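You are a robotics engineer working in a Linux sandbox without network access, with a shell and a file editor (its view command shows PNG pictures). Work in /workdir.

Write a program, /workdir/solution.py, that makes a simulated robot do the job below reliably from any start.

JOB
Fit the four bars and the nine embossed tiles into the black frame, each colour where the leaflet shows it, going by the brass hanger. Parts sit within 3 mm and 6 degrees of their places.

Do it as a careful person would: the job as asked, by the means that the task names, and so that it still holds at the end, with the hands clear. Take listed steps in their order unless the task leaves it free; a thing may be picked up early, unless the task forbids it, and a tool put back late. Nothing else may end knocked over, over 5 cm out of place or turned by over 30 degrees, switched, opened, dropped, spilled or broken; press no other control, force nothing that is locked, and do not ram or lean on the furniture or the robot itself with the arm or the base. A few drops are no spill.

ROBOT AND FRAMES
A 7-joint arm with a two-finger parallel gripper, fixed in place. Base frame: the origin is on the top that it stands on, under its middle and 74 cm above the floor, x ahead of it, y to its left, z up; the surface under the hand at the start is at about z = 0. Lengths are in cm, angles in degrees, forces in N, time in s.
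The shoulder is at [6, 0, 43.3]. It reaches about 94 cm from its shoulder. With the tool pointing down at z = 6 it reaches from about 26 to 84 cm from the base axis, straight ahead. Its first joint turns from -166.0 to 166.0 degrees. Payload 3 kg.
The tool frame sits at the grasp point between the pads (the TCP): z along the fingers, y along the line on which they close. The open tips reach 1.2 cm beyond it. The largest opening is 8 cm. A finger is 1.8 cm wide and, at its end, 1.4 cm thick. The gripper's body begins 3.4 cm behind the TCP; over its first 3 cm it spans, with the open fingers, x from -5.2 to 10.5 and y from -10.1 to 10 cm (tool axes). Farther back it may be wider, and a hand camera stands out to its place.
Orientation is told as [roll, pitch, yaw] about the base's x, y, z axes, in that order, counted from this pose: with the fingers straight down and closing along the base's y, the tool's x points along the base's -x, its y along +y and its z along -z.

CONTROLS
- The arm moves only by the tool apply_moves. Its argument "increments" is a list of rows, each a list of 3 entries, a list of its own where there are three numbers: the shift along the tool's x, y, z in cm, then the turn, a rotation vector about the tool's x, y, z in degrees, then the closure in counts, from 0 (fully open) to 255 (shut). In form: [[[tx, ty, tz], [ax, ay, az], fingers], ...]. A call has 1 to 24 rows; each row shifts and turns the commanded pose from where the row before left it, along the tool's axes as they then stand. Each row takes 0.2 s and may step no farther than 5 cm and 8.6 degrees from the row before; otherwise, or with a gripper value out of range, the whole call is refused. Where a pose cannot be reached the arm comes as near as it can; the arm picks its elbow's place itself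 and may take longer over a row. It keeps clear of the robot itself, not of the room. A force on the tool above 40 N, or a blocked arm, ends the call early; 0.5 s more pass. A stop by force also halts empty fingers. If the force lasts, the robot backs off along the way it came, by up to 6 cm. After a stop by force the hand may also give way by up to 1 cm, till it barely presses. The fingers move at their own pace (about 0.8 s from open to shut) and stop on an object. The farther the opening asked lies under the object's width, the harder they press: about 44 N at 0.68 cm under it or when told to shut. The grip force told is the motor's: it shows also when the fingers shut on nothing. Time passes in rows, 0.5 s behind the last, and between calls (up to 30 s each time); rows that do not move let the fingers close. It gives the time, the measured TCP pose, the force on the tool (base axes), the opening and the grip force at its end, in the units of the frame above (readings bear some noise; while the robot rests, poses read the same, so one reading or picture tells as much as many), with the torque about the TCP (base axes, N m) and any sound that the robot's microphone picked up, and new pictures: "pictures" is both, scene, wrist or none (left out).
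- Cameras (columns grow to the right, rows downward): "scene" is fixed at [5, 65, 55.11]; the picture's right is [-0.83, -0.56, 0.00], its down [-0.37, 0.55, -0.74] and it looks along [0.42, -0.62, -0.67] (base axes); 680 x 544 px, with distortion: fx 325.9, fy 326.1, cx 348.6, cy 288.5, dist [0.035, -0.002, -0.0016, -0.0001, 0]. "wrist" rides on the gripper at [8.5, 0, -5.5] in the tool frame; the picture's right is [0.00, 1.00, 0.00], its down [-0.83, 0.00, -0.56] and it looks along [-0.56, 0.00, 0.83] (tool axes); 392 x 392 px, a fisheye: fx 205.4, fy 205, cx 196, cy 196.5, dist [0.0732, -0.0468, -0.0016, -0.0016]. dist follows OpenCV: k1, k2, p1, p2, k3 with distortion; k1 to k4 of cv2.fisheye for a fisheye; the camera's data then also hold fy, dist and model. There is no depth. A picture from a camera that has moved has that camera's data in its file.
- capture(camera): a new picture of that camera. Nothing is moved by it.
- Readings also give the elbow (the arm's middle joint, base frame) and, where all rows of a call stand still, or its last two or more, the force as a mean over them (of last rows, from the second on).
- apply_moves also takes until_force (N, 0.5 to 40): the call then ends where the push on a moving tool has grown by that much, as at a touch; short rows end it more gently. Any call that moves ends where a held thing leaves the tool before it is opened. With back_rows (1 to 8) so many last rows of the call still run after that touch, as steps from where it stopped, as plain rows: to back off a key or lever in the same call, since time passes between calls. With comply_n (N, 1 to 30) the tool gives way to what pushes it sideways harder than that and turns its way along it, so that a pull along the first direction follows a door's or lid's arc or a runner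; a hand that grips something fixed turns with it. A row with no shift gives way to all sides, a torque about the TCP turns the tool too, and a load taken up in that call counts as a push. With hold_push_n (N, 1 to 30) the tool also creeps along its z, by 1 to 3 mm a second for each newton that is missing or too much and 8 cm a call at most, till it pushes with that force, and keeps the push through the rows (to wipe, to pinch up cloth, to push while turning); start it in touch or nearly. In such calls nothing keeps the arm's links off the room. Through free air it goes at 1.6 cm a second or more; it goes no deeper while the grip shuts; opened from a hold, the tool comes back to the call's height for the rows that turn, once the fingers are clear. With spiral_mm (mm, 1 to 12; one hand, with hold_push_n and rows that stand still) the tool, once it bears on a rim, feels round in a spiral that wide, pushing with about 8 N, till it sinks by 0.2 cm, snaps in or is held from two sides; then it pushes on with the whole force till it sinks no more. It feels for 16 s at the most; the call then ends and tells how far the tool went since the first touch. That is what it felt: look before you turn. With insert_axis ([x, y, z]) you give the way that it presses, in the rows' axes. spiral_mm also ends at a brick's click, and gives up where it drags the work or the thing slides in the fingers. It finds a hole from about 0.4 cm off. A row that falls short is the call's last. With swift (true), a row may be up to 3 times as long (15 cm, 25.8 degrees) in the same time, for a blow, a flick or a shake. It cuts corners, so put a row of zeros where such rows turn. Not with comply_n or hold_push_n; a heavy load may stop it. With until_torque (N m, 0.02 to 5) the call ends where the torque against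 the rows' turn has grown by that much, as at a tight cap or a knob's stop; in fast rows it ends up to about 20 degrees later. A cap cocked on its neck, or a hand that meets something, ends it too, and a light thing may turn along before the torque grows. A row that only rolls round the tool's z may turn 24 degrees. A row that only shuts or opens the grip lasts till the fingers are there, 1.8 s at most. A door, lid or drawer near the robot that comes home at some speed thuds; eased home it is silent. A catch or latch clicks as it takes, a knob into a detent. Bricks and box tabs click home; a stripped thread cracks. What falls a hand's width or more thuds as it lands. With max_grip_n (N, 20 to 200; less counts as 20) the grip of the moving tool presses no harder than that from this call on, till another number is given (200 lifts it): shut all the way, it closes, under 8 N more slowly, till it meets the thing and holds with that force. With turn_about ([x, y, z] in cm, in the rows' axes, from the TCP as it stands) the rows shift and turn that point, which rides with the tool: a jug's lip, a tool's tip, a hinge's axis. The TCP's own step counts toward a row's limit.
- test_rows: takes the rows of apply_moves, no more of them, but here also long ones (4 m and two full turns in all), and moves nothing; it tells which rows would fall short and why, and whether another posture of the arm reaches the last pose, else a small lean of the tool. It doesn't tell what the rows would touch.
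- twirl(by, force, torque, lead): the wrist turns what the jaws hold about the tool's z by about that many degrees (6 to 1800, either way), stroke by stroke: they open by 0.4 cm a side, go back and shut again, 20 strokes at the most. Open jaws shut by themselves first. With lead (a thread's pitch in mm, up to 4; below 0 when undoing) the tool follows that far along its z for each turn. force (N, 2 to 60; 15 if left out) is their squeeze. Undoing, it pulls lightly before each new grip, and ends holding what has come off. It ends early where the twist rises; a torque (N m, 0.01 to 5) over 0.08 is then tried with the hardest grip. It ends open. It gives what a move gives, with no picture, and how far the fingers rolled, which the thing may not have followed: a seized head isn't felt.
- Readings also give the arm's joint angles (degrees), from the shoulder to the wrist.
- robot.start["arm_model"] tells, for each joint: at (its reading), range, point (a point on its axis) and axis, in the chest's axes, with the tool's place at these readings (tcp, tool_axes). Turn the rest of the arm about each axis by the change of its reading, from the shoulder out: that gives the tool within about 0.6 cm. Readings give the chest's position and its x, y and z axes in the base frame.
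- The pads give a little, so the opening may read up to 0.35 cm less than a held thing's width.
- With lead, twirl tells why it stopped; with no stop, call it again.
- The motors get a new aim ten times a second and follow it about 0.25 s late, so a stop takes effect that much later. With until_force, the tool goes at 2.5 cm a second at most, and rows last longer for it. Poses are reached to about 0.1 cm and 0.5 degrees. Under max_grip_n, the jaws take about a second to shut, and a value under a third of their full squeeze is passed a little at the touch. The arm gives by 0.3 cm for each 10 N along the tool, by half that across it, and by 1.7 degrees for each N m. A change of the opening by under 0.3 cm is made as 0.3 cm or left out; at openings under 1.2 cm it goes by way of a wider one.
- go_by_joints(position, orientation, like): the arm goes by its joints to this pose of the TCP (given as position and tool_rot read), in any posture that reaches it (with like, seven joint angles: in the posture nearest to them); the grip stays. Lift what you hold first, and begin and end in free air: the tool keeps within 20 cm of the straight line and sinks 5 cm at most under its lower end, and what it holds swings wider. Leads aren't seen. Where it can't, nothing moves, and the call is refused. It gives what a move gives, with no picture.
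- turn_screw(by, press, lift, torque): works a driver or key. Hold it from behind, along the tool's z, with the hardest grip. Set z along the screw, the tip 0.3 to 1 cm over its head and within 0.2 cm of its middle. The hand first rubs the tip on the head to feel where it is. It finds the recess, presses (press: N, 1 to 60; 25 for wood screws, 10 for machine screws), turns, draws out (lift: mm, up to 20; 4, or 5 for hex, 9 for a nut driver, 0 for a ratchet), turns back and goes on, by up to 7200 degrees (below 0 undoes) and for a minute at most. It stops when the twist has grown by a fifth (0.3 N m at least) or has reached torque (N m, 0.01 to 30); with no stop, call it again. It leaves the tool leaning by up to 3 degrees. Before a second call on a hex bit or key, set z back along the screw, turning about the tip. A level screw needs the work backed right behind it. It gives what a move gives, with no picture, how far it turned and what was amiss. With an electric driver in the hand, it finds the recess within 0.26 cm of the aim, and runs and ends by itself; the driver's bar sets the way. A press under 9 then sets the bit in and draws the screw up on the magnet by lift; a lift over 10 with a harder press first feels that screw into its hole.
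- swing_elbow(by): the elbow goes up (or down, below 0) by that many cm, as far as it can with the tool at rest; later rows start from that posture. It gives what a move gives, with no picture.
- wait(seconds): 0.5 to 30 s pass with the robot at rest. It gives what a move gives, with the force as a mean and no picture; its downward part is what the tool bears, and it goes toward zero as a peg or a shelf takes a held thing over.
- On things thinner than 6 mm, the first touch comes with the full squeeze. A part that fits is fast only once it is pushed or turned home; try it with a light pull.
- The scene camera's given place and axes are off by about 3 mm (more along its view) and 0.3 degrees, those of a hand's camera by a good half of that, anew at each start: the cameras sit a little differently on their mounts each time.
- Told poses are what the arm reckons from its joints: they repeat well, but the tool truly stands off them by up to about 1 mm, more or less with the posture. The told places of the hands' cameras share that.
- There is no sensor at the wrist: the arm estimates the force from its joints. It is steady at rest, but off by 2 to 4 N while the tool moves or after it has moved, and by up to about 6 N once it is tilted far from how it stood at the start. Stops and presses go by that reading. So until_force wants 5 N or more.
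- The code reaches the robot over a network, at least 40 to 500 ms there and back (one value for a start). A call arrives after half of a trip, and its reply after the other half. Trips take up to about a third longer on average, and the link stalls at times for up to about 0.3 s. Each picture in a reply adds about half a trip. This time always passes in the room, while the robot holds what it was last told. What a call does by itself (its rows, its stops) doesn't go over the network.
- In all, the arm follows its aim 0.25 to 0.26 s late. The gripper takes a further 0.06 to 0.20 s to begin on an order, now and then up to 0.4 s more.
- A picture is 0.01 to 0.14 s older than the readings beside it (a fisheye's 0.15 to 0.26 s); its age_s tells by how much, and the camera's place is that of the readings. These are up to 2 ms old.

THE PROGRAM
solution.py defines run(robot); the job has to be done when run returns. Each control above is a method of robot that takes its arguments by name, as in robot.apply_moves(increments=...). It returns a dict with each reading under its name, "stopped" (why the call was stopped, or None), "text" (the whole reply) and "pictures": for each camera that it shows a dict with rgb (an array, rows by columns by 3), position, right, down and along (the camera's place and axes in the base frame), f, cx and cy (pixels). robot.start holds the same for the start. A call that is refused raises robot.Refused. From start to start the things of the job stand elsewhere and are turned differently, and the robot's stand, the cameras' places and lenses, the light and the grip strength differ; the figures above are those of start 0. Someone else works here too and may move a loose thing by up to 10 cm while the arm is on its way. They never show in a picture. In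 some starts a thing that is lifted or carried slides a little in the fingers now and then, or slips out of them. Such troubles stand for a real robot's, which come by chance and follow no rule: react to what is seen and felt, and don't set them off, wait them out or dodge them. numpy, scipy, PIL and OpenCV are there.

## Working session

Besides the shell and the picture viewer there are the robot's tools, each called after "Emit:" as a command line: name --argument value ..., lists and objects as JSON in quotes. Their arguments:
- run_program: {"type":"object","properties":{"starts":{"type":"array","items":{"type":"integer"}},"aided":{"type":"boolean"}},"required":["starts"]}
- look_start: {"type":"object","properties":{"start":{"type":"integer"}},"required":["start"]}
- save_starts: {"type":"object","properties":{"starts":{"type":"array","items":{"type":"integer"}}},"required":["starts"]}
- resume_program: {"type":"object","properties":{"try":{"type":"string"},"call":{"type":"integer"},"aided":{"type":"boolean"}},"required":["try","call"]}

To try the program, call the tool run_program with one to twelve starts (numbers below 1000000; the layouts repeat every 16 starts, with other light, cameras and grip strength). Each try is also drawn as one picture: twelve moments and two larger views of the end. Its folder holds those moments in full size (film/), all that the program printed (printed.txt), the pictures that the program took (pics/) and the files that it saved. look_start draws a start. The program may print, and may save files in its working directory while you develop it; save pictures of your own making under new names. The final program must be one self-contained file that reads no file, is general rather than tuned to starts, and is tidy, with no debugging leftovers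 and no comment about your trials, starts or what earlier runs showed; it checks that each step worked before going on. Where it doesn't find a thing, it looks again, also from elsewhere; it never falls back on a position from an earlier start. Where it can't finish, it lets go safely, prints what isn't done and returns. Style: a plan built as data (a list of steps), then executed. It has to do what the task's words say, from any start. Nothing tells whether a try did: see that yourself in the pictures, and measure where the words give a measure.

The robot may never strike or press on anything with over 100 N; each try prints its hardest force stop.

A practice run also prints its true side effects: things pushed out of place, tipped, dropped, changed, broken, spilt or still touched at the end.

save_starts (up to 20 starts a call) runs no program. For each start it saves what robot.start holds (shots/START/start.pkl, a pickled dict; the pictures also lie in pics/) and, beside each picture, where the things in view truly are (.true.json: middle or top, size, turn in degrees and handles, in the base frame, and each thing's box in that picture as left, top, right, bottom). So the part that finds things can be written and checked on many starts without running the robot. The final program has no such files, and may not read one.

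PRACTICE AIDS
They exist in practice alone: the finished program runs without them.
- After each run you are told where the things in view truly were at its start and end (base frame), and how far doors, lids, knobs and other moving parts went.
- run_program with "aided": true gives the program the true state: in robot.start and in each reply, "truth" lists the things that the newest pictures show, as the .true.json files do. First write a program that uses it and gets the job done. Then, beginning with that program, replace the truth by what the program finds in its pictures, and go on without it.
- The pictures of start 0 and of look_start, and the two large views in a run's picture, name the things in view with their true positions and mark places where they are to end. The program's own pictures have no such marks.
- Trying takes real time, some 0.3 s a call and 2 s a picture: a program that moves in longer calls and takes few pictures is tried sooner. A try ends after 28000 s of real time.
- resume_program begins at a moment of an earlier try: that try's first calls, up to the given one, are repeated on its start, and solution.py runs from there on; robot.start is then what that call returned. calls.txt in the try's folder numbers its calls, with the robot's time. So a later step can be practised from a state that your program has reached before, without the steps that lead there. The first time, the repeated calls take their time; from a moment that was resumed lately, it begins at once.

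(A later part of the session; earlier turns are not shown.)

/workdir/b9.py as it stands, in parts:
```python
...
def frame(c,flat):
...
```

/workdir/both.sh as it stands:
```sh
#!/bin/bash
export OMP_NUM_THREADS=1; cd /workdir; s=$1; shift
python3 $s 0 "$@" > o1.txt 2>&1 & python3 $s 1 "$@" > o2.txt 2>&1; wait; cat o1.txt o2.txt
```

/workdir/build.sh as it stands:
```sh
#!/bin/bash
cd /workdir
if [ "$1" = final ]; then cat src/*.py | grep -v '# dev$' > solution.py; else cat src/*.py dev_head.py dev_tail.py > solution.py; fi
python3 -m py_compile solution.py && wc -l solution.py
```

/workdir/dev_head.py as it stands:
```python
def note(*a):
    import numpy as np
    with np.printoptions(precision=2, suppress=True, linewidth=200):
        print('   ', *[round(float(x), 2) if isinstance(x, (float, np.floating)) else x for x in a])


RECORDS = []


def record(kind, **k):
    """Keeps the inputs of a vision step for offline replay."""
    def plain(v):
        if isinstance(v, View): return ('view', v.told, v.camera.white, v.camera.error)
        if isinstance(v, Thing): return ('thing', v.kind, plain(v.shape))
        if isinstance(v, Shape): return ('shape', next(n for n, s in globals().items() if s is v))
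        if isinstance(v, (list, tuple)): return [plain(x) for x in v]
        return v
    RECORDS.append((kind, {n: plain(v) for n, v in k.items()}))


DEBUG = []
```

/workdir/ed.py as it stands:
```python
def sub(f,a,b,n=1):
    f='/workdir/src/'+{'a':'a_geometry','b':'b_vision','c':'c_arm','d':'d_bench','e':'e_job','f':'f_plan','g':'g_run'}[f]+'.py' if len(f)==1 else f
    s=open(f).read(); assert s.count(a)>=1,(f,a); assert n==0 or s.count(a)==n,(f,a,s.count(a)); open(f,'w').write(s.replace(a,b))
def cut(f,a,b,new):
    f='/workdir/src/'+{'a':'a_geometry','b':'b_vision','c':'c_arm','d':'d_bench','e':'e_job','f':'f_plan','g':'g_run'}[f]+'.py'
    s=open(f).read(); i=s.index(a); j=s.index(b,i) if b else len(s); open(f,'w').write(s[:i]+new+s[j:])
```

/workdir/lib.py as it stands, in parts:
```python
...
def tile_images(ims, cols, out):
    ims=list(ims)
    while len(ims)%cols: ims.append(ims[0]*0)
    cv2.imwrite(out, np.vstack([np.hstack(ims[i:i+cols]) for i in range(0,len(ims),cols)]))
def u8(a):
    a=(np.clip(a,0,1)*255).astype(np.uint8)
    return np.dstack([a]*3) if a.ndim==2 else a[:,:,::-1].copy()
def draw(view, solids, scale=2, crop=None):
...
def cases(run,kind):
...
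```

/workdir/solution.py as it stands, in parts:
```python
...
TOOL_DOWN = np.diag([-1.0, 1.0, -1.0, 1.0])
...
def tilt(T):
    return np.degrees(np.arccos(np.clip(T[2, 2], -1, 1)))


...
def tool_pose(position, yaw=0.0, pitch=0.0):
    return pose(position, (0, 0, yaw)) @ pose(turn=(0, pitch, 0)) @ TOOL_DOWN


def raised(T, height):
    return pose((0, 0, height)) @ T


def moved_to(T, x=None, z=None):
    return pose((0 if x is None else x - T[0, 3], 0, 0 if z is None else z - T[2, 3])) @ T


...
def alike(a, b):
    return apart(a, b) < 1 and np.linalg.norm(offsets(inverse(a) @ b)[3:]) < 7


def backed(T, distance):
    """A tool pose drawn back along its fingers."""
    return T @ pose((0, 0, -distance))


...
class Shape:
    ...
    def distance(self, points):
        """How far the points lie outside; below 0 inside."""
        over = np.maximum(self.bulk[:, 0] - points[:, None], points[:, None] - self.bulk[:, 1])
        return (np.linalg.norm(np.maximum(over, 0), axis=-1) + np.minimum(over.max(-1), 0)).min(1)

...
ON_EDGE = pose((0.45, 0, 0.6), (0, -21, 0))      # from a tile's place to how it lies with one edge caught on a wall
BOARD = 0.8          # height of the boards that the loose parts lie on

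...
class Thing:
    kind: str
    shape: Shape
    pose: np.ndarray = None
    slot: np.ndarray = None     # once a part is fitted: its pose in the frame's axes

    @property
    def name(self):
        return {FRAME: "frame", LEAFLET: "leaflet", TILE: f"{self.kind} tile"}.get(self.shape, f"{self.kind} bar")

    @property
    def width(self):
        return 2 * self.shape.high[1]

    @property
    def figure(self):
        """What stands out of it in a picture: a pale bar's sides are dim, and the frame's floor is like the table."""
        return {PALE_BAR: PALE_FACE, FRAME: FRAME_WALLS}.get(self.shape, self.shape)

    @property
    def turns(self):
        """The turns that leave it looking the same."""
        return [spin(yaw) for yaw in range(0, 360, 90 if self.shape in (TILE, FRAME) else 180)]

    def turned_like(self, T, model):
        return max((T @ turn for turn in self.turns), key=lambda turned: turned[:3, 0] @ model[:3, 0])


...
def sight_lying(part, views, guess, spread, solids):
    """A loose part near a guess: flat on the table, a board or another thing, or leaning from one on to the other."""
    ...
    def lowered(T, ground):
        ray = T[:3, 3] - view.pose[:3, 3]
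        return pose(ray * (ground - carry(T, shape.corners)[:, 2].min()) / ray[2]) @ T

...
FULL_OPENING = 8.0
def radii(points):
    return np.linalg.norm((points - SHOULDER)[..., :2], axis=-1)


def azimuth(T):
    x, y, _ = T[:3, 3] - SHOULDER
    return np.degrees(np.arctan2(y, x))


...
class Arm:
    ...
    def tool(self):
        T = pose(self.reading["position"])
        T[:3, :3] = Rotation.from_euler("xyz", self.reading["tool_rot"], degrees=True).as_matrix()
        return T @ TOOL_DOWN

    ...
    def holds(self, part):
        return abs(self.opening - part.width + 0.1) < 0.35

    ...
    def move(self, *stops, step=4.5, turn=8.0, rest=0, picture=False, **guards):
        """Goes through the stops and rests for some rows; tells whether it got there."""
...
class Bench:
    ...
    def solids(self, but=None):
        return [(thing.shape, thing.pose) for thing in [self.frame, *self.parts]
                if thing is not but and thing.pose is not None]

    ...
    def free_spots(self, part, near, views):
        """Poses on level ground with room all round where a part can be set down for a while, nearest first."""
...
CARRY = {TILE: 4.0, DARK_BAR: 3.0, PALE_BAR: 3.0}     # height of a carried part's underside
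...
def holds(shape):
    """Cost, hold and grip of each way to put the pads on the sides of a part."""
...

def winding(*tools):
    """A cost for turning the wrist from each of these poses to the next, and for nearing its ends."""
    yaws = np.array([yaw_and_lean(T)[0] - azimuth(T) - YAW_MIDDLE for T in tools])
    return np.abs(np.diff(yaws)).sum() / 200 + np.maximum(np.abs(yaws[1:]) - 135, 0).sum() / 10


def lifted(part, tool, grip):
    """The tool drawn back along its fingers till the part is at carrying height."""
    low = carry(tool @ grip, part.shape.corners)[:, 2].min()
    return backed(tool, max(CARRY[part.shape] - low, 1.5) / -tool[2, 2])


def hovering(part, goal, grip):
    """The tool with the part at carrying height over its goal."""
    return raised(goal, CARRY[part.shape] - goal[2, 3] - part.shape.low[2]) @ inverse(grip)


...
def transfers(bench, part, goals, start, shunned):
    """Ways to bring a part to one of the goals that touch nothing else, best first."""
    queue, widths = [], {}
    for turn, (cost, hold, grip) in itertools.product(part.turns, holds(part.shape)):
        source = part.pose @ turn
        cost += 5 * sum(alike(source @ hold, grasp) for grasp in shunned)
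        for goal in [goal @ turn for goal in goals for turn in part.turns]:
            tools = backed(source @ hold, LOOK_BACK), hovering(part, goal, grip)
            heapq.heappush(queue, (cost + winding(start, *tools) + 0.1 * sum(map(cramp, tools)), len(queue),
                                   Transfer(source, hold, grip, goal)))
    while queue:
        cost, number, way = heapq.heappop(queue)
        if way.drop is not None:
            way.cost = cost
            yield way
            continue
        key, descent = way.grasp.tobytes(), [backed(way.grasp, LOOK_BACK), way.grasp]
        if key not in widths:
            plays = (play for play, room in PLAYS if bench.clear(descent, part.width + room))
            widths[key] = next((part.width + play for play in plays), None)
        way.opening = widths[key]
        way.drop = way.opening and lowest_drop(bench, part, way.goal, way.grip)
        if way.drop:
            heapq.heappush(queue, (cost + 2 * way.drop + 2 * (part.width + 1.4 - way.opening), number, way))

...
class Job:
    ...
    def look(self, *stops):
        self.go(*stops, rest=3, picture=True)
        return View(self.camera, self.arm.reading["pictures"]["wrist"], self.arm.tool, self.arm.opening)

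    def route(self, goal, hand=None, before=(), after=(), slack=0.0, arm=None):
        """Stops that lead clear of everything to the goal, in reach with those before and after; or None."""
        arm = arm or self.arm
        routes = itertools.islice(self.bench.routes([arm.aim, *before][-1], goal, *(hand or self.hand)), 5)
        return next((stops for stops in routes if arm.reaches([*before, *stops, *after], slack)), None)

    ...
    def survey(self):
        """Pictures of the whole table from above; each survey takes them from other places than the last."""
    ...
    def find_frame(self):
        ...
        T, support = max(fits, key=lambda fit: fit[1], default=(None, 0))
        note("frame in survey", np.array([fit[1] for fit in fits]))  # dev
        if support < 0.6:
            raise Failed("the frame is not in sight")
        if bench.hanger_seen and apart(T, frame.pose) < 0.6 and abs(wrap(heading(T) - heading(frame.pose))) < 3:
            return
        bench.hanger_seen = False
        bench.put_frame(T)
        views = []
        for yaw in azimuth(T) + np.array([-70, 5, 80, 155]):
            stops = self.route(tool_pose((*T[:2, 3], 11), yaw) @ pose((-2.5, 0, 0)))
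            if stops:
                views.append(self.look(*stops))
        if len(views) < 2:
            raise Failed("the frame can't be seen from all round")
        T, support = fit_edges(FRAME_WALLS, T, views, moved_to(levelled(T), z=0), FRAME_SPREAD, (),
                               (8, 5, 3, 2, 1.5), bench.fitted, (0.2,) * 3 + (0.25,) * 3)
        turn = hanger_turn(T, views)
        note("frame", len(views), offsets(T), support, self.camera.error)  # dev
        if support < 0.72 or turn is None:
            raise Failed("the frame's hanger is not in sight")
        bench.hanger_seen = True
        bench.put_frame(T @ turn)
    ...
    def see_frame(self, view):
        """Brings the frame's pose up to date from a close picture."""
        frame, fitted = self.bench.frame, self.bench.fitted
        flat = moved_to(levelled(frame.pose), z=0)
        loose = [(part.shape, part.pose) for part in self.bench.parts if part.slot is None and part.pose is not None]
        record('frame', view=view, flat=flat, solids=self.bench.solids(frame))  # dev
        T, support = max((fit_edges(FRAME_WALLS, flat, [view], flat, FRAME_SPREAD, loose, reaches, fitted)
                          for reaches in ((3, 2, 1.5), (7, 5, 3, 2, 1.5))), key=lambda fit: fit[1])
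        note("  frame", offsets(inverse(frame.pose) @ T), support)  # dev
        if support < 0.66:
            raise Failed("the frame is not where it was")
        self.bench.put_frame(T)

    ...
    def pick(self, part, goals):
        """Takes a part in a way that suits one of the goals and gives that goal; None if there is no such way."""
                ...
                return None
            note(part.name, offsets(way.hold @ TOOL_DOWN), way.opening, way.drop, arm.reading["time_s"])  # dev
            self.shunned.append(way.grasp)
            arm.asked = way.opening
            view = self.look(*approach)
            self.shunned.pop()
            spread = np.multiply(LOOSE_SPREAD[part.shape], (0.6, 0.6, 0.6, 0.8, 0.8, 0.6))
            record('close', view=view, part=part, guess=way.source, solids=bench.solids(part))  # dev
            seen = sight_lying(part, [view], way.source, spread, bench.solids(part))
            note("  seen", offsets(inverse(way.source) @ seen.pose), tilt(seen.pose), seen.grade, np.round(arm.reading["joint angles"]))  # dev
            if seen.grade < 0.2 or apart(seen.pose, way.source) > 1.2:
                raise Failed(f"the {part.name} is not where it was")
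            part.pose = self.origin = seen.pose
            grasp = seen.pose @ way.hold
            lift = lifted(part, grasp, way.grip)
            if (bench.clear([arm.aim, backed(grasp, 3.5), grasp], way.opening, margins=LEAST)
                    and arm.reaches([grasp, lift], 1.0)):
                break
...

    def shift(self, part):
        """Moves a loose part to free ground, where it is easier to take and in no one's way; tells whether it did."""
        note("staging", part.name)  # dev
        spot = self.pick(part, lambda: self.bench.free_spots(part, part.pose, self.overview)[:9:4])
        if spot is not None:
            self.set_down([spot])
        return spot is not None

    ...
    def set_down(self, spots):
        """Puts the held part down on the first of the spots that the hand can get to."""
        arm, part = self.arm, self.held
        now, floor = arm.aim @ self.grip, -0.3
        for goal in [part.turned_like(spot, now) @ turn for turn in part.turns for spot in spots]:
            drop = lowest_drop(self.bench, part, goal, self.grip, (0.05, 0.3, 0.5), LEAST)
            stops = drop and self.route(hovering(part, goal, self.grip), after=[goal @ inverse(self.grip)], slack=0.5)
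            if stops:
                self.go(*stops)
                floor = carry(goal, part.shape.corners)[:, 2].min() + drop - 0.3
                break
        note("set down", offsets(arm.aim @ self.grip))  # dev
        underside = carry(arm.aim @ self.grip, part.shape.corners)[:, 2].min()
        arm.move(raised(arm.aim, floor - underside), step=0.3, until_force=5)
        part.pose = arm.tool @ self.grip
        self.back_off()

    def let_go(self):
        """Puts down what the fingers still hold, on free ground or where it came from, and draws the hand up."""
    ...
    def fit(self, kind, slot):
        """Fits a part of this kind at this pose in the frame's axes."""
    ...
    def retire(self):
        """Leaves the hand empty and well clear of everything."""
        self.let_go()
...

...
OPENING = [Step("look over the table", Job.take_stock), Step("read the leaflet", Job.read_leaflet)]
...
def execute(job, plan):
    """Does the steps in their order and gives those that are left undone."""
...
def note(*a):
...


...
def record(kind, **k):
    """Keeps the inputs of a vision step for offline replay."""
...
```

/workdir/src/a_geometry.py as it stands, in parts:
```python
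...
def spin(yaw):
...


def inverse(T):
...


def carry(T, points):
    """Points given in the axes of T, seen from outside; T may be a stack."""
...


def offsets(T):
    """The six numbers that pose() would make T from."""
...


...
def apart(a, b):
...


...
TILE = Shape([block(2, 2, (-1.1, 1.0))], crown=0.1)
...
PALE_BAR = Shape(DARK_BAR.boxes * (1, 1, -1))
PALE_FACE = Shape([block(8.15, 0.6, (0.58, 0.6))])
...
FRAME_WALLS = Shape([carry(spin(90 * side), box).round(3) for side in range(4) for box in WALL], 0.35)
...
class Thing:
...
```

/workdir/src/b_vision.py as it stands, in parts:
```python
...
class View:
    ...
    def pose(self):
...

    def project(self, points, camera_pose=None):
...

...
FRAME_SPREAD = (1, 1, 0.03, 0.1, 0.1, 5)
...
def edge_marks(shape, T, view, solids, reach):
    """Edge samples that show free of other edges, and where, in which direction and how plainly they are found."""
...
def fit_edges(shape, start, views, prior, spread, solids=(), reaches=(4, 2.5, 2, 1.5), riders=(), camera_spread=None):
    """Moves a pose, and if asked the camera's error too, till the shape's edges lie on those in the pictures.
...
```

View /workdir/m.png

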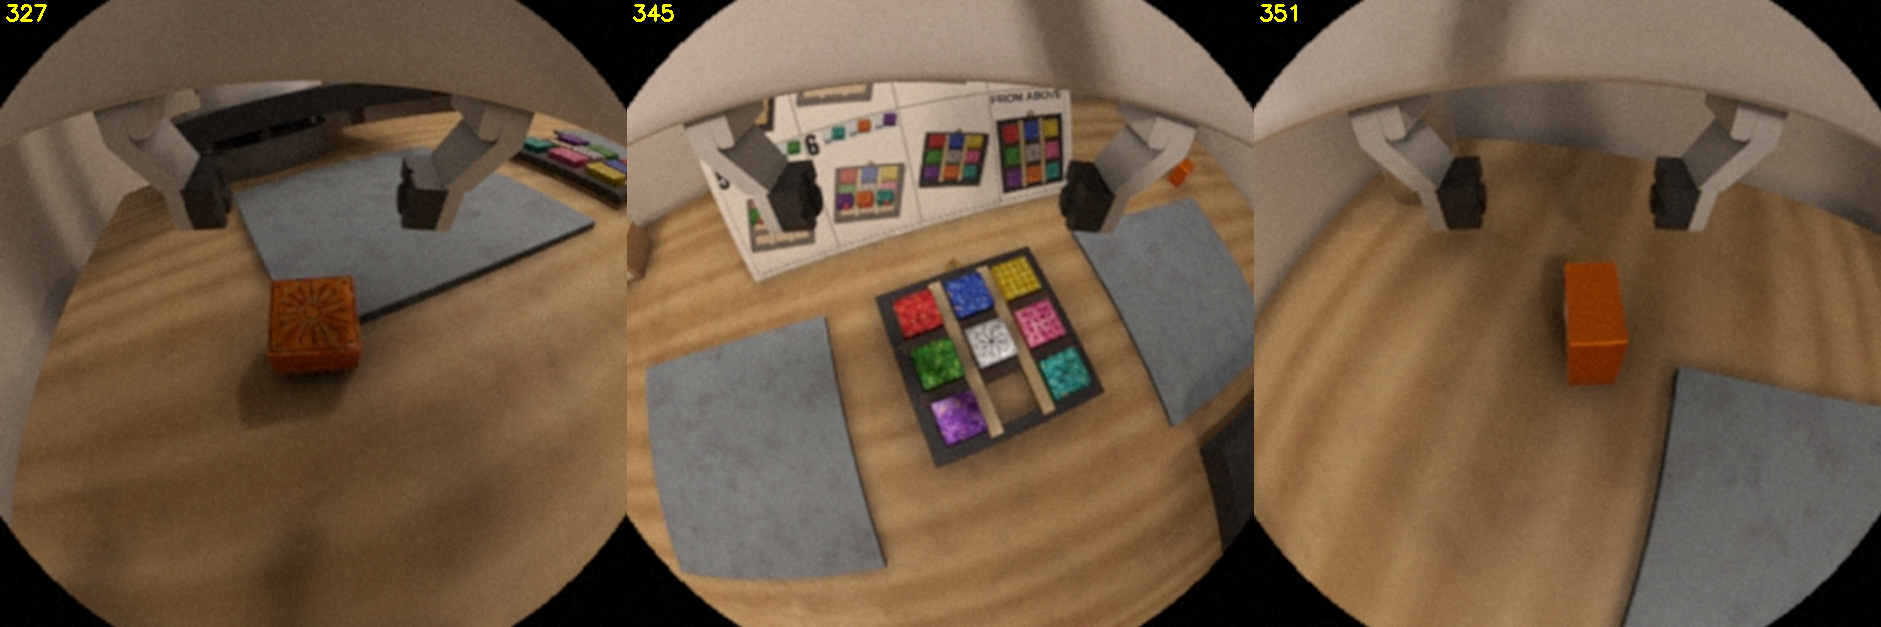

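```bash
cd /workdir && export OMP_NUM_THREADS=1; sed -n 56,90p lib.py; cat > t37.py <<'E'
from lib import *
ims=[]
for run,call in (('019_start60',249),('019_start60',330),('019_start61',388)):
    for c in cases(run,'frame'):
        if c['call']==call:
            v=c['view']; flat=c['flat']; sol=c['solids']
            ims.append(draw(v,[(FRAME_WALLS,flat)]+sol,1.6))
tile_images(ims,3,'m.png')
E
python3 t37.py; cat runs/01[89]_start*/notes.txt | grep -E '^ *[0-9]+ +frame \[' | awk '{print $NF}' | sort -n | awk '{a[int($1*20)]++} END{for(k in a) print k/20, a[k]}' | sort -n
```

```text
    L=log(run); pics=[(i,np.array(r['pictures']['wrist']['position']),np.array(r['pictures']['wrist']['along'])) for i,(n,kw,r) in enumerate(L) if i and isinstance(r,dict) and r.get('pictures')]
    at=[0]
    def back(v):
        if isinstance(v,tuple) and v[0]=='view':
            m=[i for i,p,a in pics if abs(p-v[1][:3,3]).max()<1e-6]; i=min(m,key=lambda i:abs(i-at[0])); at[0]=i
            cam=Camera(); cam.white,cam.error=v[2:]; w=viewof(cam,L[i][2]); w.call=i; w.truth=L[i][2].get('truth',[]); return w
        if isinstance(v,tuple) and v[0]=='thing': return Thing(v[1],back(v[2]))
        if isinstance(v,tuple) and v[0]=='shape': return globals()[v[1]]
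        if isinstance(v,list): return [back(x) for x in v]
        return v
    import types
    for k,d in pickle.load(open(f'/workdir/runs/{run}/records.pkl','rb')):
        if k==kind: yield types.SimpleNamespace(run=run,**{n:back(v) for n,v in d.items()})
def truth_of(views,part,T):
    c=[t for v in views for t in v.truth if t['name'].startswith(part.kind)]
    return min(c,key=lambda t:np.linalg.norm(t['centre']-T[:3,3]),default=None)
def miss(T,t,part):
    return np.r_[T[:3,3]-t['centre'],wrap(heading(T)-t['yaw'],90 if part.shape is TILE else 180),tilt(T)-t['tilt']]
0.5 1
0.55 1
0.6 1
0.65 1
0.7 1
0.75 6
0.8 33
0.85 103
0.9 272
0.95 152Traceback (most recent call last):
  File "/workdir/t37.py", line 5, in <module>
    if c['call']==call:
       ~^^^^^^^^
TypeError: 'types.SimpleNamespace' object is not subscriptable
```

```bash
cd /workdir && export OMP_NUM_THREADS=1; cat > t37.py <<'E'
from lib import *
ims=[]
for run,call in (('019_start60',249),('019_start60',330),('019_start61',388)):
    for c in cases(run,'frame'):
        if c.view.call==call:
            v=c.view; flat=c.flat; sol=[tuple(s) for s in c.solids]
            ims.append(draw(v,[(FRAME_WALLS,flat)]+sol,1.6))
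tile_images(ims,3,'m.png')
E
python3 t37.py
```

```text
(no output)
```

View /workdir/m.png

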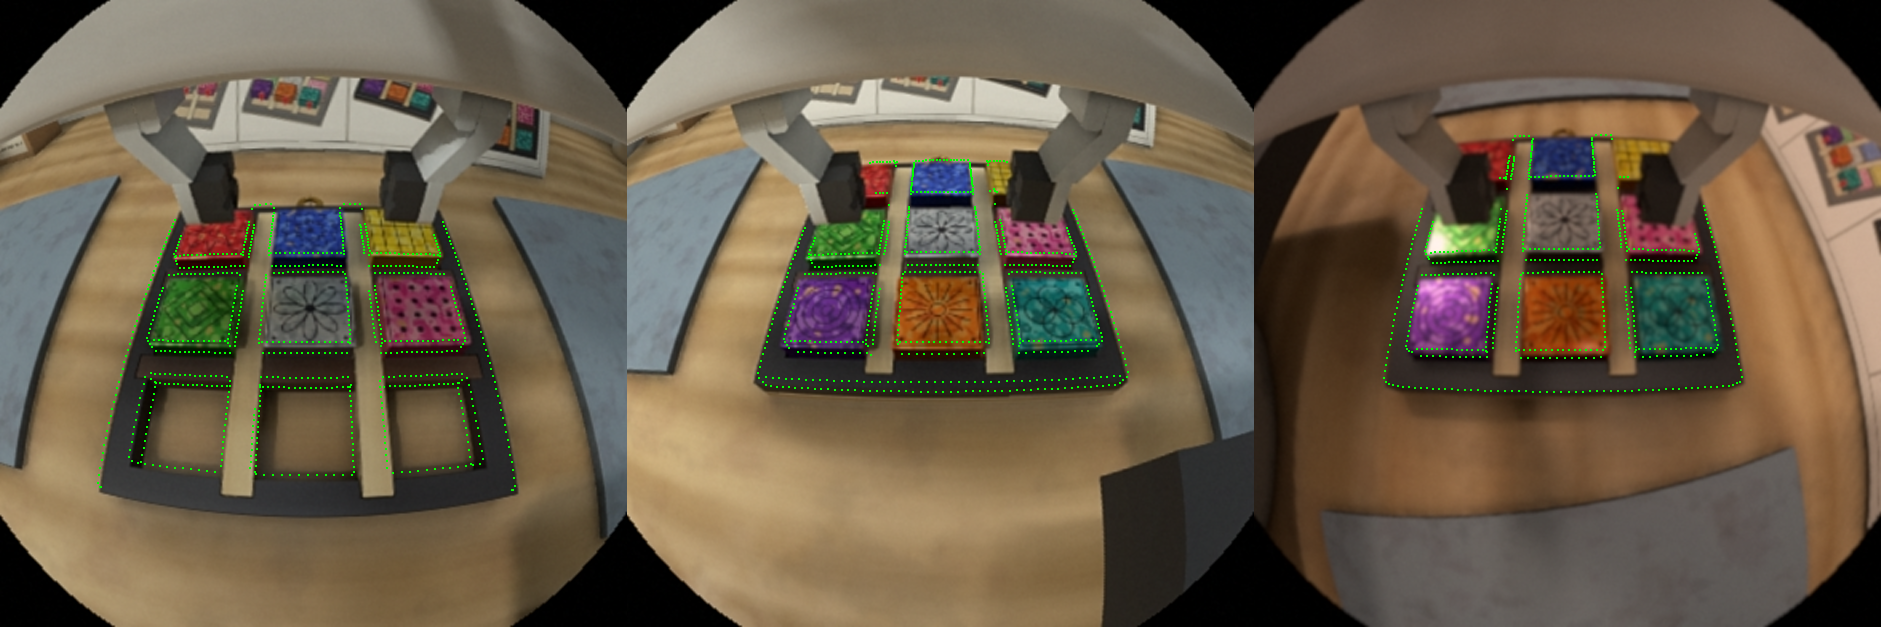

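```bash
cd /workdir && export OMP_NUM_THREADS=1; cat > t37.py <<'E'
from lib import *
ims=[]
for run,call in (('019_start60',249),('019_start60',330),('019_start61',388)):
    for c in cases(run,'frame'):
        if c.view.call==call:
            v=c.view; flat=c.flat; sol=[tuple(s) for s in c.solids]
            riders=[Thing('x',sh,T,inverse(flat)@T) for sh,T in sol if apart(T,flat)<9]
            for reaches in ((3,2,1.5),(7,5,3,2,1.5)):
                T,s=fit_edges(FRAME_WALLS,flat,[v],flat,FRAME_SPREAD,[],reaches,riders); print(offsets(inverse(flat)@T),s)
            im=cv2.resize(u8(v.raw),None,fx=3,fy=3,interpolation=cv2.INTER_CUBIC)
            al=[(FRAME_WALLS,T)]+[(p.shape,T@p.slot) for p in riders]
            for k,(sh,P) in enumerate(al):
                if sh is TILE: continue
                n,f,a,st=edge_marks({PALE_BAR:PALE_FACE}.get(sh,sh),P,v,al[:k]+al[k+1:],1.5)
                px=v.project(carry(P,n)); m=((px-f)*a).sum(1); print(k,len(n),(abs(m)<.8).sum(),(st>.25).sum())
                for p,mm,ss in zip(px,m,st):
                    x,y=((p+.5)*3).astype(int); im[y-1:y+2,x-1:x+2]=(255,0,0) if ss<.25 else (0,0,255) if abs(mm)>.8 else (0,255,0)
            ims.append(im[::-1,::-1][250:1000,180:1000])
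tile_images(ims,2,'m.png')
E
python3 t37.py
```

```text
[ 0.22 -0.18  0.01  0.1   0.04 -0.12] 0.625
[ 0.22 -0.18  0.01  0.1   0.04 -0.12] 0.6266891891891891
0 252 191 172
1 145 98 95
2 61 59 60
3 48 8 4
4 81 73 75
[ 0.18  0.1   0.01 -0.01 -0.01 -0.16] 0.5526315789473685
[ 0.51  0.1   0.02 -0.03 -0.04 -0.11] 0.5863095238095238
0 209 131 108
1 48 40 47
2 35 35 35
3 2 0 0
4 38 38 38
[ 0.12 -0.14 -0.01  0.05  0.04  0.17] 0.5466237942122186
[ 0.13 -0.14 -0.01  0.05  0.03  0.17] 0.5463258785942492
0 168 93 145
1 2 0 0
2 43 35 36
3 48 3 0
4 48 48 48
```

View /workdir/m.png

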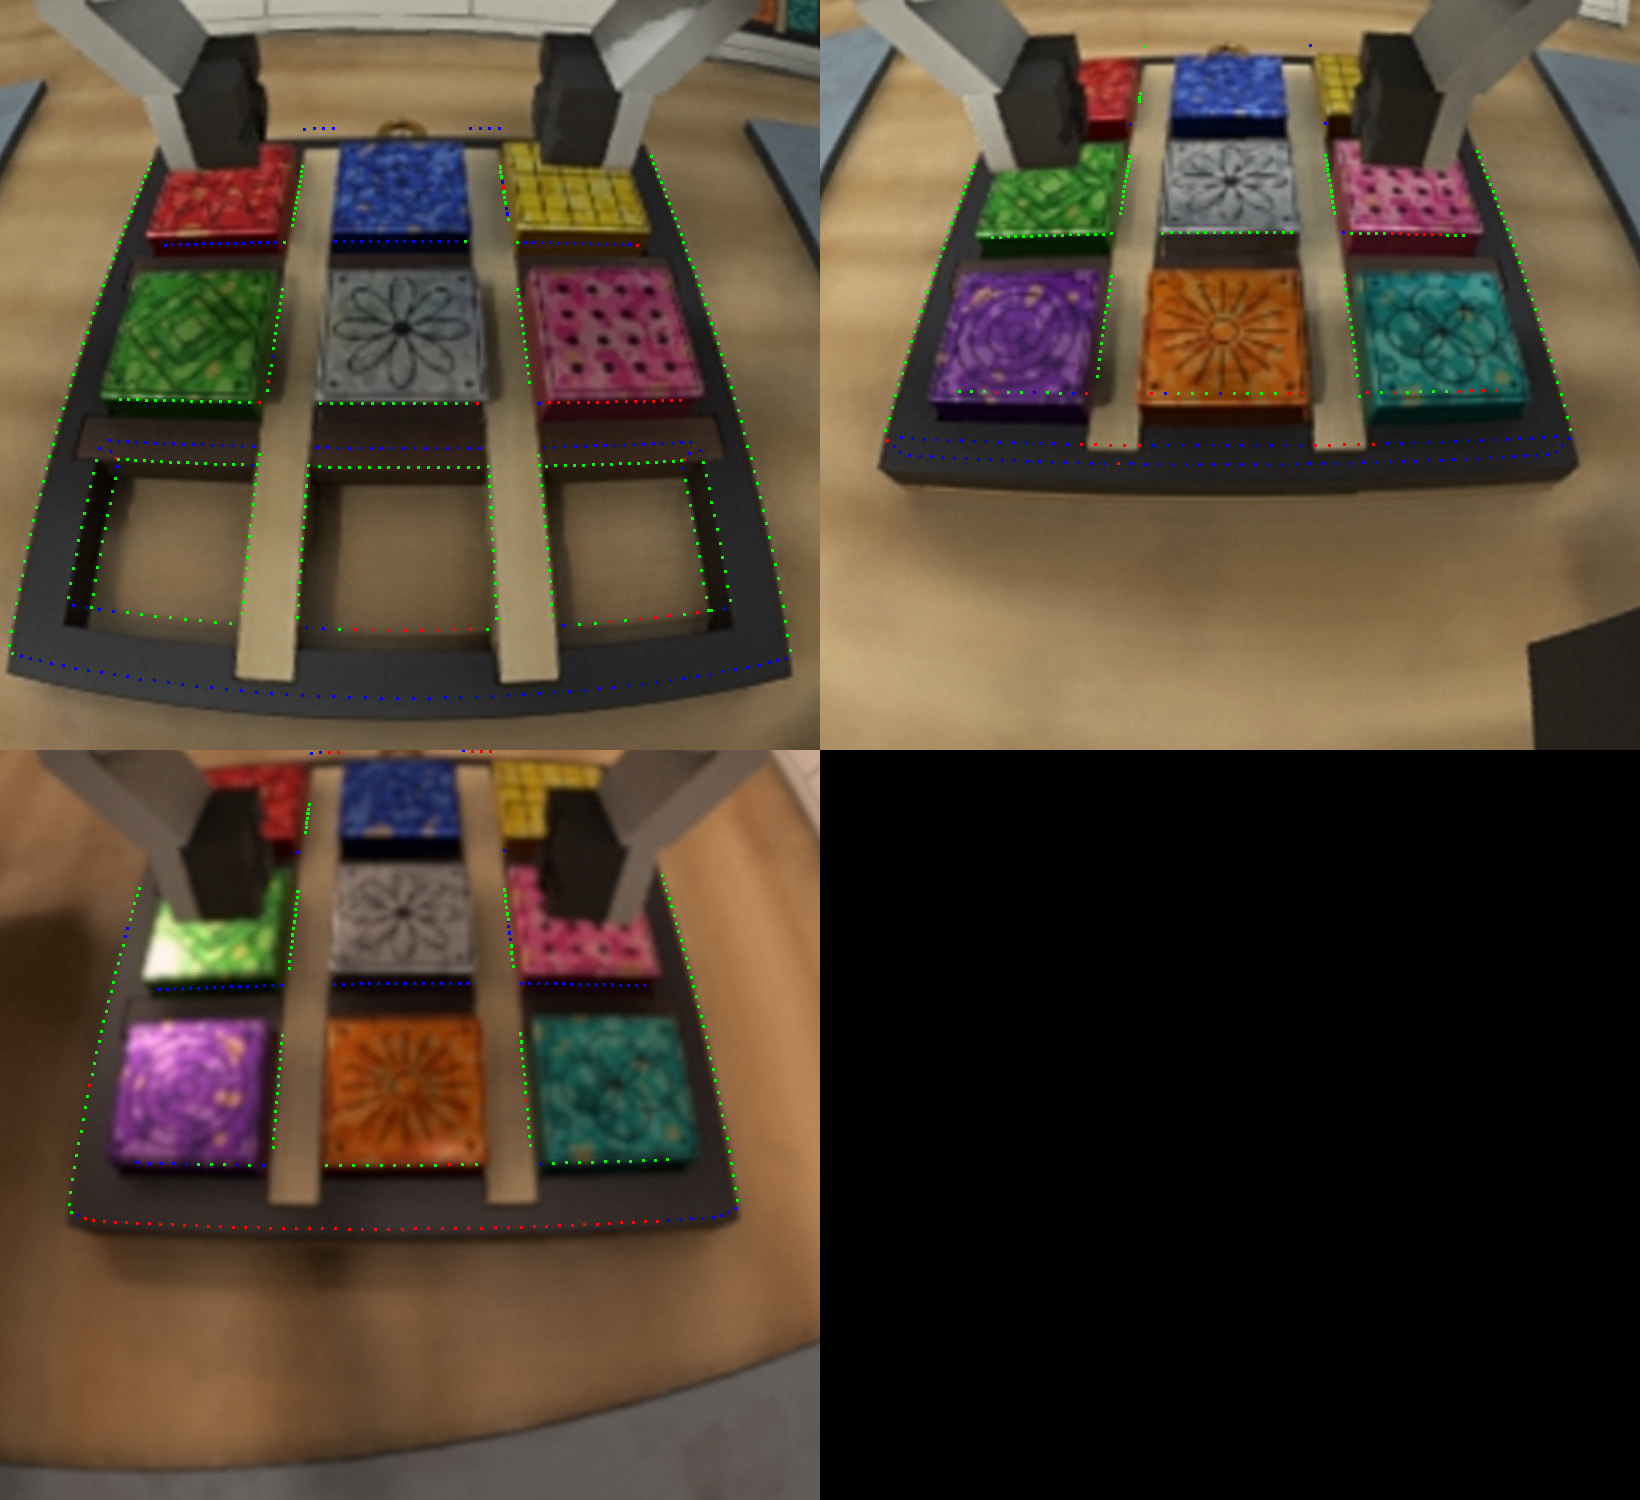

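```bash
cd /workdir && export OMP_NUM_THREADS=1; cat > b21.py <<'E'
from lib import *
runs=sorted(r.split('/')[-1] for r in glob.glob('runs/01[89]_start*'))[int(sys.argv[1])::2]
n=0
for run in runs:
    for c in cases(run,'frame'):
        v=c.view; flat=c.flat; sol=[tuple(s) for s in c.solids]; n+=1
        riders=[Thing('x',sh,T,inverse(flat)@T) for sh,T in sol if apart(T,flat)<9]; loose=[(sh,T) for sh,T in sol if apart(T,flat)>=9]
        T,s=max((fit_edges(FRAME_WALLS,flat,[v],flat,FRAME_SPREAD,loose,r,riders) for r in ((3,2,1.5),(7,5,3,2,1.5))),key=lambda f:f[1])
        if s>0.88: continue
        fits=[fit_edges(FRAME_WALLS,flat@spin(y)@pose((.45,0,0))@spin(-y),[v],flat,FRAME_SPREAD,loose,(4,3,2,1.5),riders) for y in (0,90,180,270)]
        T2,s2=max(fits,key=lambda f:f[1])
        if s2>s and apart(T,T2)>.08:
            t=[t for t in v.truth if t['name']=='tile frame']
            tr=t and offsets(inverse(flat)@pose(np.array(t[0]['centre'])*(1,1,0),(0,0,t[0]['yaw']+90))@pose((-.65,0,0)))[:2]
            print(run,v.call,offsets(inverse(flat)@T)[[0,1,5]],round(s,2),offsets(inverse(flat)@T2)[[0,1,5]],round(s2,2),tr,flush=True)
print(n)
E
./both.sh b21.py
```

```text
018_start45 373 [-0.01  0.17 -0.17] 0.68 [-0.32  0.17 -0.34] 0.89 [-0.21  0.17]
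019_start60 249 [ 0.22 -0.18 -0.12] 0.63 [-0.28 -0.18 -0.03] 0.91 []
019_start60 330 [ 0.51  0.1  -0.11] 0.59 [-0.34  0.11 -0.03] 0.88 []
286
019_start61 388 [ 0.12 -0.14  0.17] 0.55 [-0.27 -0.14  0.19] 0.87 []
285
```

```bash
cd /workdir && python3 - <<'E'
from ed import *
sub('e','''        T, support = max((fit_edges(FRAME_WALLS, flat, [view], flat, FRAME_SPREAD, loose, reaches, fitted)
                          for reaches in ((3, 2, 1.5), (7, 5, 3, 2, 1.5))), key=lambda fit: fit[1])
''','''        fits = [fit_edges(FRAME_WALLS, flat, [view], flat, FRAME_SPREAD, loose, reaches, fitted)
                for reaches in ((3, 2, 1.5), (7, 5, 3, 2, 1.5))]
        if all(support < 0.85 for _, support in fits):      # it may have been nudged
            fits += [fit_edges(FRAME_WALLS, flat @ pose((x, y, 0)), [view], flat, FRAME_SPREAD, loose, (4, 3, 2, 1.5), fitted)
                     for x, y in 0.45 * np.array([(1, 0), (-1, 0), (0, 1), (0, -1)])]
        T, support = max(fits, key=lambda fit: fit[1])
''')
sub('e','''            fits += [fit_edges(FRAME_WALLS, flat @ pose((x, y, 0)), [view], flat, FRAME_SPREAD, loose, (4, 3, 2, 1.5), fitted)
                     for x, y in 0.45 * np.array([(1, 0), (-1, 0), (0, 1), (0, -1)])]
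''','''            fits += [fit_edges(FRAME_WALLS, start, [view], flat, FRAME_SPREAD, loose, (4, 3, 2, 1.5), fitted)
                     for start in flat @ pose(0.45 * np.array([(1, 0, 0), (-1, 0, 0), (0, 1, 0), (0, -1, 0)]))]
''')
# geometry
sub('a','''BOARD = 0.8 ''','''FLIPPED = pose(turn=(180, 0, 0))
BOARD = 0.8 ''')
sub('a','''    @property
    def turns(self):''','''    @property
    def tumbled(self):
        return tilt(self.pose) > 50

    @property
    def turns(self):''')
sub('a','''    def turned_like(self, T, model):''','''    def underside(self, T):
        """The height of its lowest corner at a pose."""
        return carry(T, self.shape.corners)[:, 2].min()

    def turned_like(self, T, model):''')
# bench
sub('d','''def winding(*tools):''','''def turning_holds(source):
    """The same for a tile that is to be turned over: the pads take two upright sides, the fingers aim at its middle."""
    upright = np.degrees(np.arctan2(source[2, 0], source[2, 2]))
    for pitch, short in itertools.product((0, 15, -15, 26, -26, 35, 45), (0, 0.8)):
        hold = backed(pose(turn=(0, upright + pitch, 0)) @ TOOL_DOWN, 1.2 + short)
        if abs(source[2, 1]) < 0.4 and TILE.distance(carry(hold, np.array([[0, 0, 1.2]])))[0] < -0.6:
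            yield 0.1 * abs(pitch) + short, hold, inverse(hold)


def tipped(part, spot, slope):
    """The poses in which a part touches down on a spot with its face so far off level, one to each side."""
    poses = [spot @ turn @ pose(turn=(0, slope, 0)) for turn in part.turns]
    return [raised(T, part.underside(spot) - part.underside(T)) for T in poses]


def winding(*tools):''')
sub('d','''    low = carry(tool @ grip, part.shape.corners)[:, 2].min()
    return backed(tool, max(CARRY[part.shape] - low, 1.5) / -tool[2, 2])
''','''    return backed(tool, max(CARRY[part.shape] - part.underside(tool @ grip), 1.5) / -tool[2, 2])
''')
sub('d','''CARRY[part.shape] - goal[2, 3] - part.shape.low[2])''','''CARRY[part.shape] - part.underside(goal))''')
sub('d','''    for turn, (cost, hold, grip) in itertools.product(part.turns, holds(part.shape)):
        source = part.pose @ turn
        cost += 5 * sum(alike(source @ hold, grasp) for grasp in shunned)
        for goal in [goal @ turn for goal in goals for turn in part.turns]:
''','''    takes = [(source, *way) for source in part.pose @ part.turns
             for way in (turning_holds(source) if part.tumbled else holds(part.shape))]
    for source, cost, hold, grip in takes:
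        cost += 5 * sum(alike(source @ hold, grasp) for grasp in shunned)
        for goal in [goal @ turn for goal in goals for turn in part.turns]:
''')
# job
sub('e','''                floor = carry(goal, part.shape.corners)[:, 2].min() + drop - 0.3
''','''                floor = part.underside(goal) + drop - 0.3
''')
sub('e','''        underside = carry(arm.aim @ self.grip, part.shape.corners)[:, 2].min()
        arm.move(raised(arm.aim, floor - underside), step=0.3, until_force=5)
''','''        arm.move(raised(arm.aim, floor - part.underside(arm.aim @ self.grip)), step=0.3, until_force=5)
''')
sub('b','''(ground - carry(T, shape.corners)[:, 2].min())''','''(ground - part.underside(T))''')
sub('e','''        views = []
        for yaw in azimuth(T) + np.array([-70, 5, 80, 155]):
            stops = self.route(tool_pose((*T[:2, 3], 11), yaw) @ pose((-2.5, 0, 0)))
            if stops:
                views.append(self.look(*stops))
        if len(views) < 2:
''','''        views = self.look_round(T, 11, -2.5)
        if len(views) < 2:
''')
sub('e','''    def route(self, goal,''','''    def look_round(self, T, height, back):
        """Close pictures of a place from as many of four sides as the hand can get to."""
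        routes = (self.route(tool_pose((*T[:2, 3], height), yaw) @ pose((back, 0, 0)))
                  for yaw in azimuth(T) + np.array([-70, 5, 80, 155]))
        return [self.look(*stops) for stops in routes if stops]

    def route(self, goal,''')
sub('e','''            seen = sight_lying(part, [view], way.source, spread, bench.solids(part))
''','''            seen = (sight_near if part.tumbled else sight_lying)(part, [view], way.source, spread, bench.solids(part))
''')
sub('e','''    def shift(self, part):
        """Moves a loose part to free ground, where it is easier to take and in no one's way; tells whether it did."""
        note("staging", part.name)  # dev
        spot = self.pick(part, lambda: self.bench.free_spots(part, part.pose, self.overview)[:9:4])
''','''    def shift(self, part, slope=None):
        """Moves a loose part to free ground, where it is easier to take and in no one's way; tells whether it did.

        With a slope, it is let go with its face so far off level."""
        def goals():
            spots = self.bench.free_spots(part, part.pose, self.overview)[:9:4]
            return [T for spot in spots for T in tipped(part, spot, slope)] if slope else spots

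        note("staging", part.name, slope)  # dev
        spot = self.pick(part, goals)
''')
E
cat > dev_tumble.py <<'E'


# dev: tumble tiles and record look-rounds
def _run(robot):
    job = Job(robot); execute(job, OPENING); b = job.bench
    def truth(part, views_reading):
        return [t for t in views_reading.get('truth', []) if t['name'].startswith(part.kind)]
    def round_(part, tag):
        job.arm.asked = FULL_OPENING
        views = job.look_round(moved_to(part.pose, x=max(part.pose[0, 3], 29)), 9, 2)
        t = truth(part, job.arm.reading)
        record('round', views=views, part=part, guess=part.pose, solids=b.solids(part), tag=tag)
        note('ROUND', part.kind, tag, len(views), offsets(part.pose), t and (t[0]['centre'], t[0]['yaw'], t[0]['tilt']))
        return t[0]
    def settle(part, slope, t):
        z = part.pose[:3, 2]; yaw = np.degrees(np.arctan2(z[1], z[0]))
        part.pose = pose(t['centre'], (0, 0, yaw)) @ pose(turn=(0, slope, 0))
    rng = np.random.default_rng(int(abs(robot.start['position'][1]) * 100))
    kinds = ['silver'] + list(rng.permutation(['red', 'orange', 'blue', 'yellow', 'purple']))[:3]
    kinds += [max((p for p in b.parts if p.kind in ('pink', 'green', 'teal')), key=lambda p: radii(p.pose[:3, 3])).kind]
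    keep = Thing.tumbled
    for kind in kinds:
        part = next(p for p in b.parts if p.kind == kind)
        try:
            if radii(part.pose[:3, 3]) < 22 or tilt(part.pose) > 3:
                job.shift(part)
            round_(part, 'up')
            Thing.tumbled = property(lambda self: True)
            ok = job.shift(part, 72)
            if not ok: note('NO WAY', kind, 72); continue
            t = round_(part, 'standing'); settle(part, 90, t)
            if kind in kinds[:4:2] or kind == kinds[1]:
                ok = job.shift(part, 140)
                if not ok: note('NO WAY', kind, 140); continue
                t = round_(part, 'down'); settle(part, 180, t)
        except Failed as e:
            print('Trouble', kind, e); job.let_go()
        finally:
            Thing.tumbled = keep
    job.survey()
    record('tumbled survey', views=job.overview, solids=b.solids(), frame=b.frame.pose, leaflet=b.leaflet.pose)
    job.retire()
E
./build.sh && cat dev_tumble.py >> solution.py && python3 -m py_compile solution.py
```

```text
1732 solution.py
```

Emit:
run_program --starts '[7,11]' --aided true

```text
start 7: the program ran to its end; ended at 349 s after 182 calls; force stops 0; side effects: none; picture: runs/020_start7/film.png
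truly, at the start (base frame, cm): tile frame middle [28.8, 34.5, 0.9], turned -83.0 degrees; dark bar middle [18.0, 57.2, 1.4], turned -53.0 degrees; dark bar middle [29.4, 62.8, 1.4], turned -79.0 degrees; pale bar middle [28.4, 54.6, 1.4], turned 101.0 degrees; pale bar middle [34.7, 69.2, 1.4], turned 77.0 degrees; purple embossed tile middle [28.2, 10.9, 1.9], turned 31.0 degrees; orange embossed tile middle [42.3, -1.0, 1.7], turned -72.0 degrees; teal embossed tile middle [21.3, 10.4, 1.9], turned -99.0 degrees; green embossed tile middle [20.2, 2.9, 1.9], turned -99.0 degrees; silver embossed tile middle [42.2, 18.8, 1.9], turned 89.0 degrees; pink embossed tile middle [22.5, 17.9, 1.9], turned -99.0 degrees; red embossed tile middle [39.3, 13.0, 1.9], turned -162.0 degrees; blue embossed tile middle [30.0, 18.3, 1.9], turned 123.0 degrees; yellow embossed tile middle [28.9, -1.1, 1.9], turned 29.0 degrees; craft foil roll middle [63.0, -18.0, 7.5], turned 90.0 degrees; inked tile board middle [29.7, 8.1, 0.4], turned -99.0 degrees
truly, at the end (base frame, cm): tile frame middle [28.8, 34.5, 0.9], turned -83.0 degrees; dark bar middle [18.0, 57.2, 1.4], turned -53.0 degrees; dark bar middle [29.4, 62.8, 1.4], turned -79.0 degrees; pale bar middle [28.4, 54.6, 1.4], turned 101.0 degrees; pale bar middle [34.7, 69.2, 1.4], turned 77.0 degrees; purple embossed tile middle [28.2, 10.9, 1.9], turned 31.0 degrees; orange embossed tile middle [35.7, 56.0, 1.9], turned -180.0 degrees; teal embossed tile middle [21.3, 10.4, 1.9], turned -99.0 degrees; green embossed tile middle [20.2, 2.9, 1.9], turned -99.0 degrees; silver embossed tile middle [42.2, 18.8, 1.9], turned 89.0 degrees; pink embossed tile middle [38.0, 6.6, 2.8], turned 180.0 degrees; red embossed tile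 middle [39.3, 13.0, 1.9], turned -162.0 degrees; blue embossed tile middle [30.0, 18.3, 1.9], turned 123.0 degrees; yellow embossed tile middle [30.5, 0.0, 1.9], turned 0.0 degrees; frame bar board middle [27.7, 63.5, 0.4], turned -79.0 degrees; tile panel leaflet middle [58.5, 39.1, 13.3], turned -90.0 degrees
ne
  26     unfolded 0 0 [ 36.  -1.  16.  13.  11. 107.] [  -3.    4.    1.  164.   -4.   26. -107.]
  49     staging orange tile 72
  71     staging orange tile 140
  72     unfolded 0 0 [36.  0. 16.  0.  0. -0.] [  3.   3.  -2. 172.   2.   4.  -1.]
  99     staging yellow tile 72
 104     not unfolded [  28.   49.   36.  100.  -40.   44. -132.]
 105     unfolded 0 0 [ 38.  57.  19.   0.  -0. 180.] [  60.   37.    1.  103.   -1.   41. -119.]
 105     not unfolded [  60.   37.    1.  103.   -1.   41. -119.]
 106     unfolded 0 0 [  38.    2.   19.   -0.   -0. -180.] [  11.   -3.   -8.  170.   -2.   13. -175.]
 107     unfolded 0 0 [  36.   -1.   16.  -34.   -8. -149.] [   6.    8.   -3.  157.  -16.   40. -190.]
 127     staging yellow tile 140
 143     staging purple tile 72
 151     staging pink tile 72
 177     unfolded 0 0 [38.  6. 19.  0.  0. 20.] [  7.  -2.   4. 169.   1.  14. -10.]

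start 11: the program ran to its end; ended at 252 s after 132 calls; force stops 0; side effects: none; picture: runs/020_start11/film.png
truly, at the start (base frame, cm): tile frame middle [34.3, 14.7, 0.9], turned -88.0 degrees; dark bar middle [16.6, 31.5, 1.3], turned -140.0 degrees; dark bar middle [31.1, 43.0, 1.4], turned -86.0 degrees; pale bar middle [26.1, 42.6, 1.4], turned -86.0 degrees; pale bar middle [38.5, 47.1, 1.4], turned 116.0 degrees; purple embossed tile middle [31.5, -10.3, 1.9], turned -6.0 degrees; orange embossed tile middle [37.5, -24.4, 1.9], turned 78.0 degrees; teal embossed tile middle [23.8, -10.5, 1.9], turned 97.0 degrees; green embossed tile middle [20.8, -19.6, 1.9], turned -92.0 degrees; silver embossed tile middle [40.5, 0.6, 1.6], turned -70.0 degrees; pink embossed tile middle [21.3, -4.4, 1.9], turned -92.0 degrees; red embossed tile middle [43.5, -11.6, 1.7], turned 168.0 degrees; blue embossed tile middle [28.9, -4.7, 1.9], turned -92.0 degrees; yellow embossed tile middle [26.5, -23.0, 1.9], turned 180.0 degrees; inked tile board middle [29.6, -13.3, 0.4], turned -92.0 degrees; craft foil roll middle [63.0, -38.0, 7.5], turned 90.0 degrees
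truly, at the end (base frame, cm): tile frame middle [34.3, 14.7, 0.9], turned -88.0 degrees; dark bar middle [16.7, 31.6, 1.3], turned -140.0 degrees; dark bar middle [31.2, 43.1, 1.4], turned -86.0 degrees; pale bar middle [26.2, 42.8, 1.4], turned -85.0 degrees; pale bar middle [38.6, 47.2, 1.4], turned 116.0 degrees; purple embossed tile middle [31.5, -10.3, 1.9], turned -6.0 degrees; orange embossed tile middle [37.5, -24.4, 1.9], turned 78.0 degrees; teal embossed tile middle [23.8, -10.5, 1.9], turned 97.0 degrees; green embossed tile middle [20.8, -19.6, 1.9], turned -92.0 degrees; silver embossed tile middle [39.7, 35.2, 1.9], turned 1.0 degrees; pink embossed tile middle [21.3, -4.4, 1.9], turned -92.0 degrees; red embossed tile middle [43.5, -11.6, 1.7], turned 168.0 degrees; blue embossed tile middle [34.0, -18.3, 2.8], turned -89.0 degrees; yellow embossed tile middle [26.5, -23.0, 1.9], turned 180.0 degrees; frame bar board middle [29.7, 44.0, 0.4], turned -86.0 degrees; blank tag carton middle [62.0, 63.0, 3.0], turned -98.0 degrees
  16     staging silver tile None
  40     staging silver tile 72
  53       ## 53 apply_moves the forearm leant on something, up to 42 N | hardest press of base, trunk or arm so far: 41 N | stopped in row 10: the ar
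  61     staging silver tile 140
  63     unfolded 0 0 [  36.   35.   16.   -0.   -0. -180.] [  50.   18.   -1.  144.    1.   18. -131.]
  66 Trouble silver the silver tile is not where it was
  67     staging blue tile 72
  92     staging blue tile 140
  92     staging red tile None
 102     staging red tile 72
 112     staging purple tile 72
 122     staging green tile 72
```

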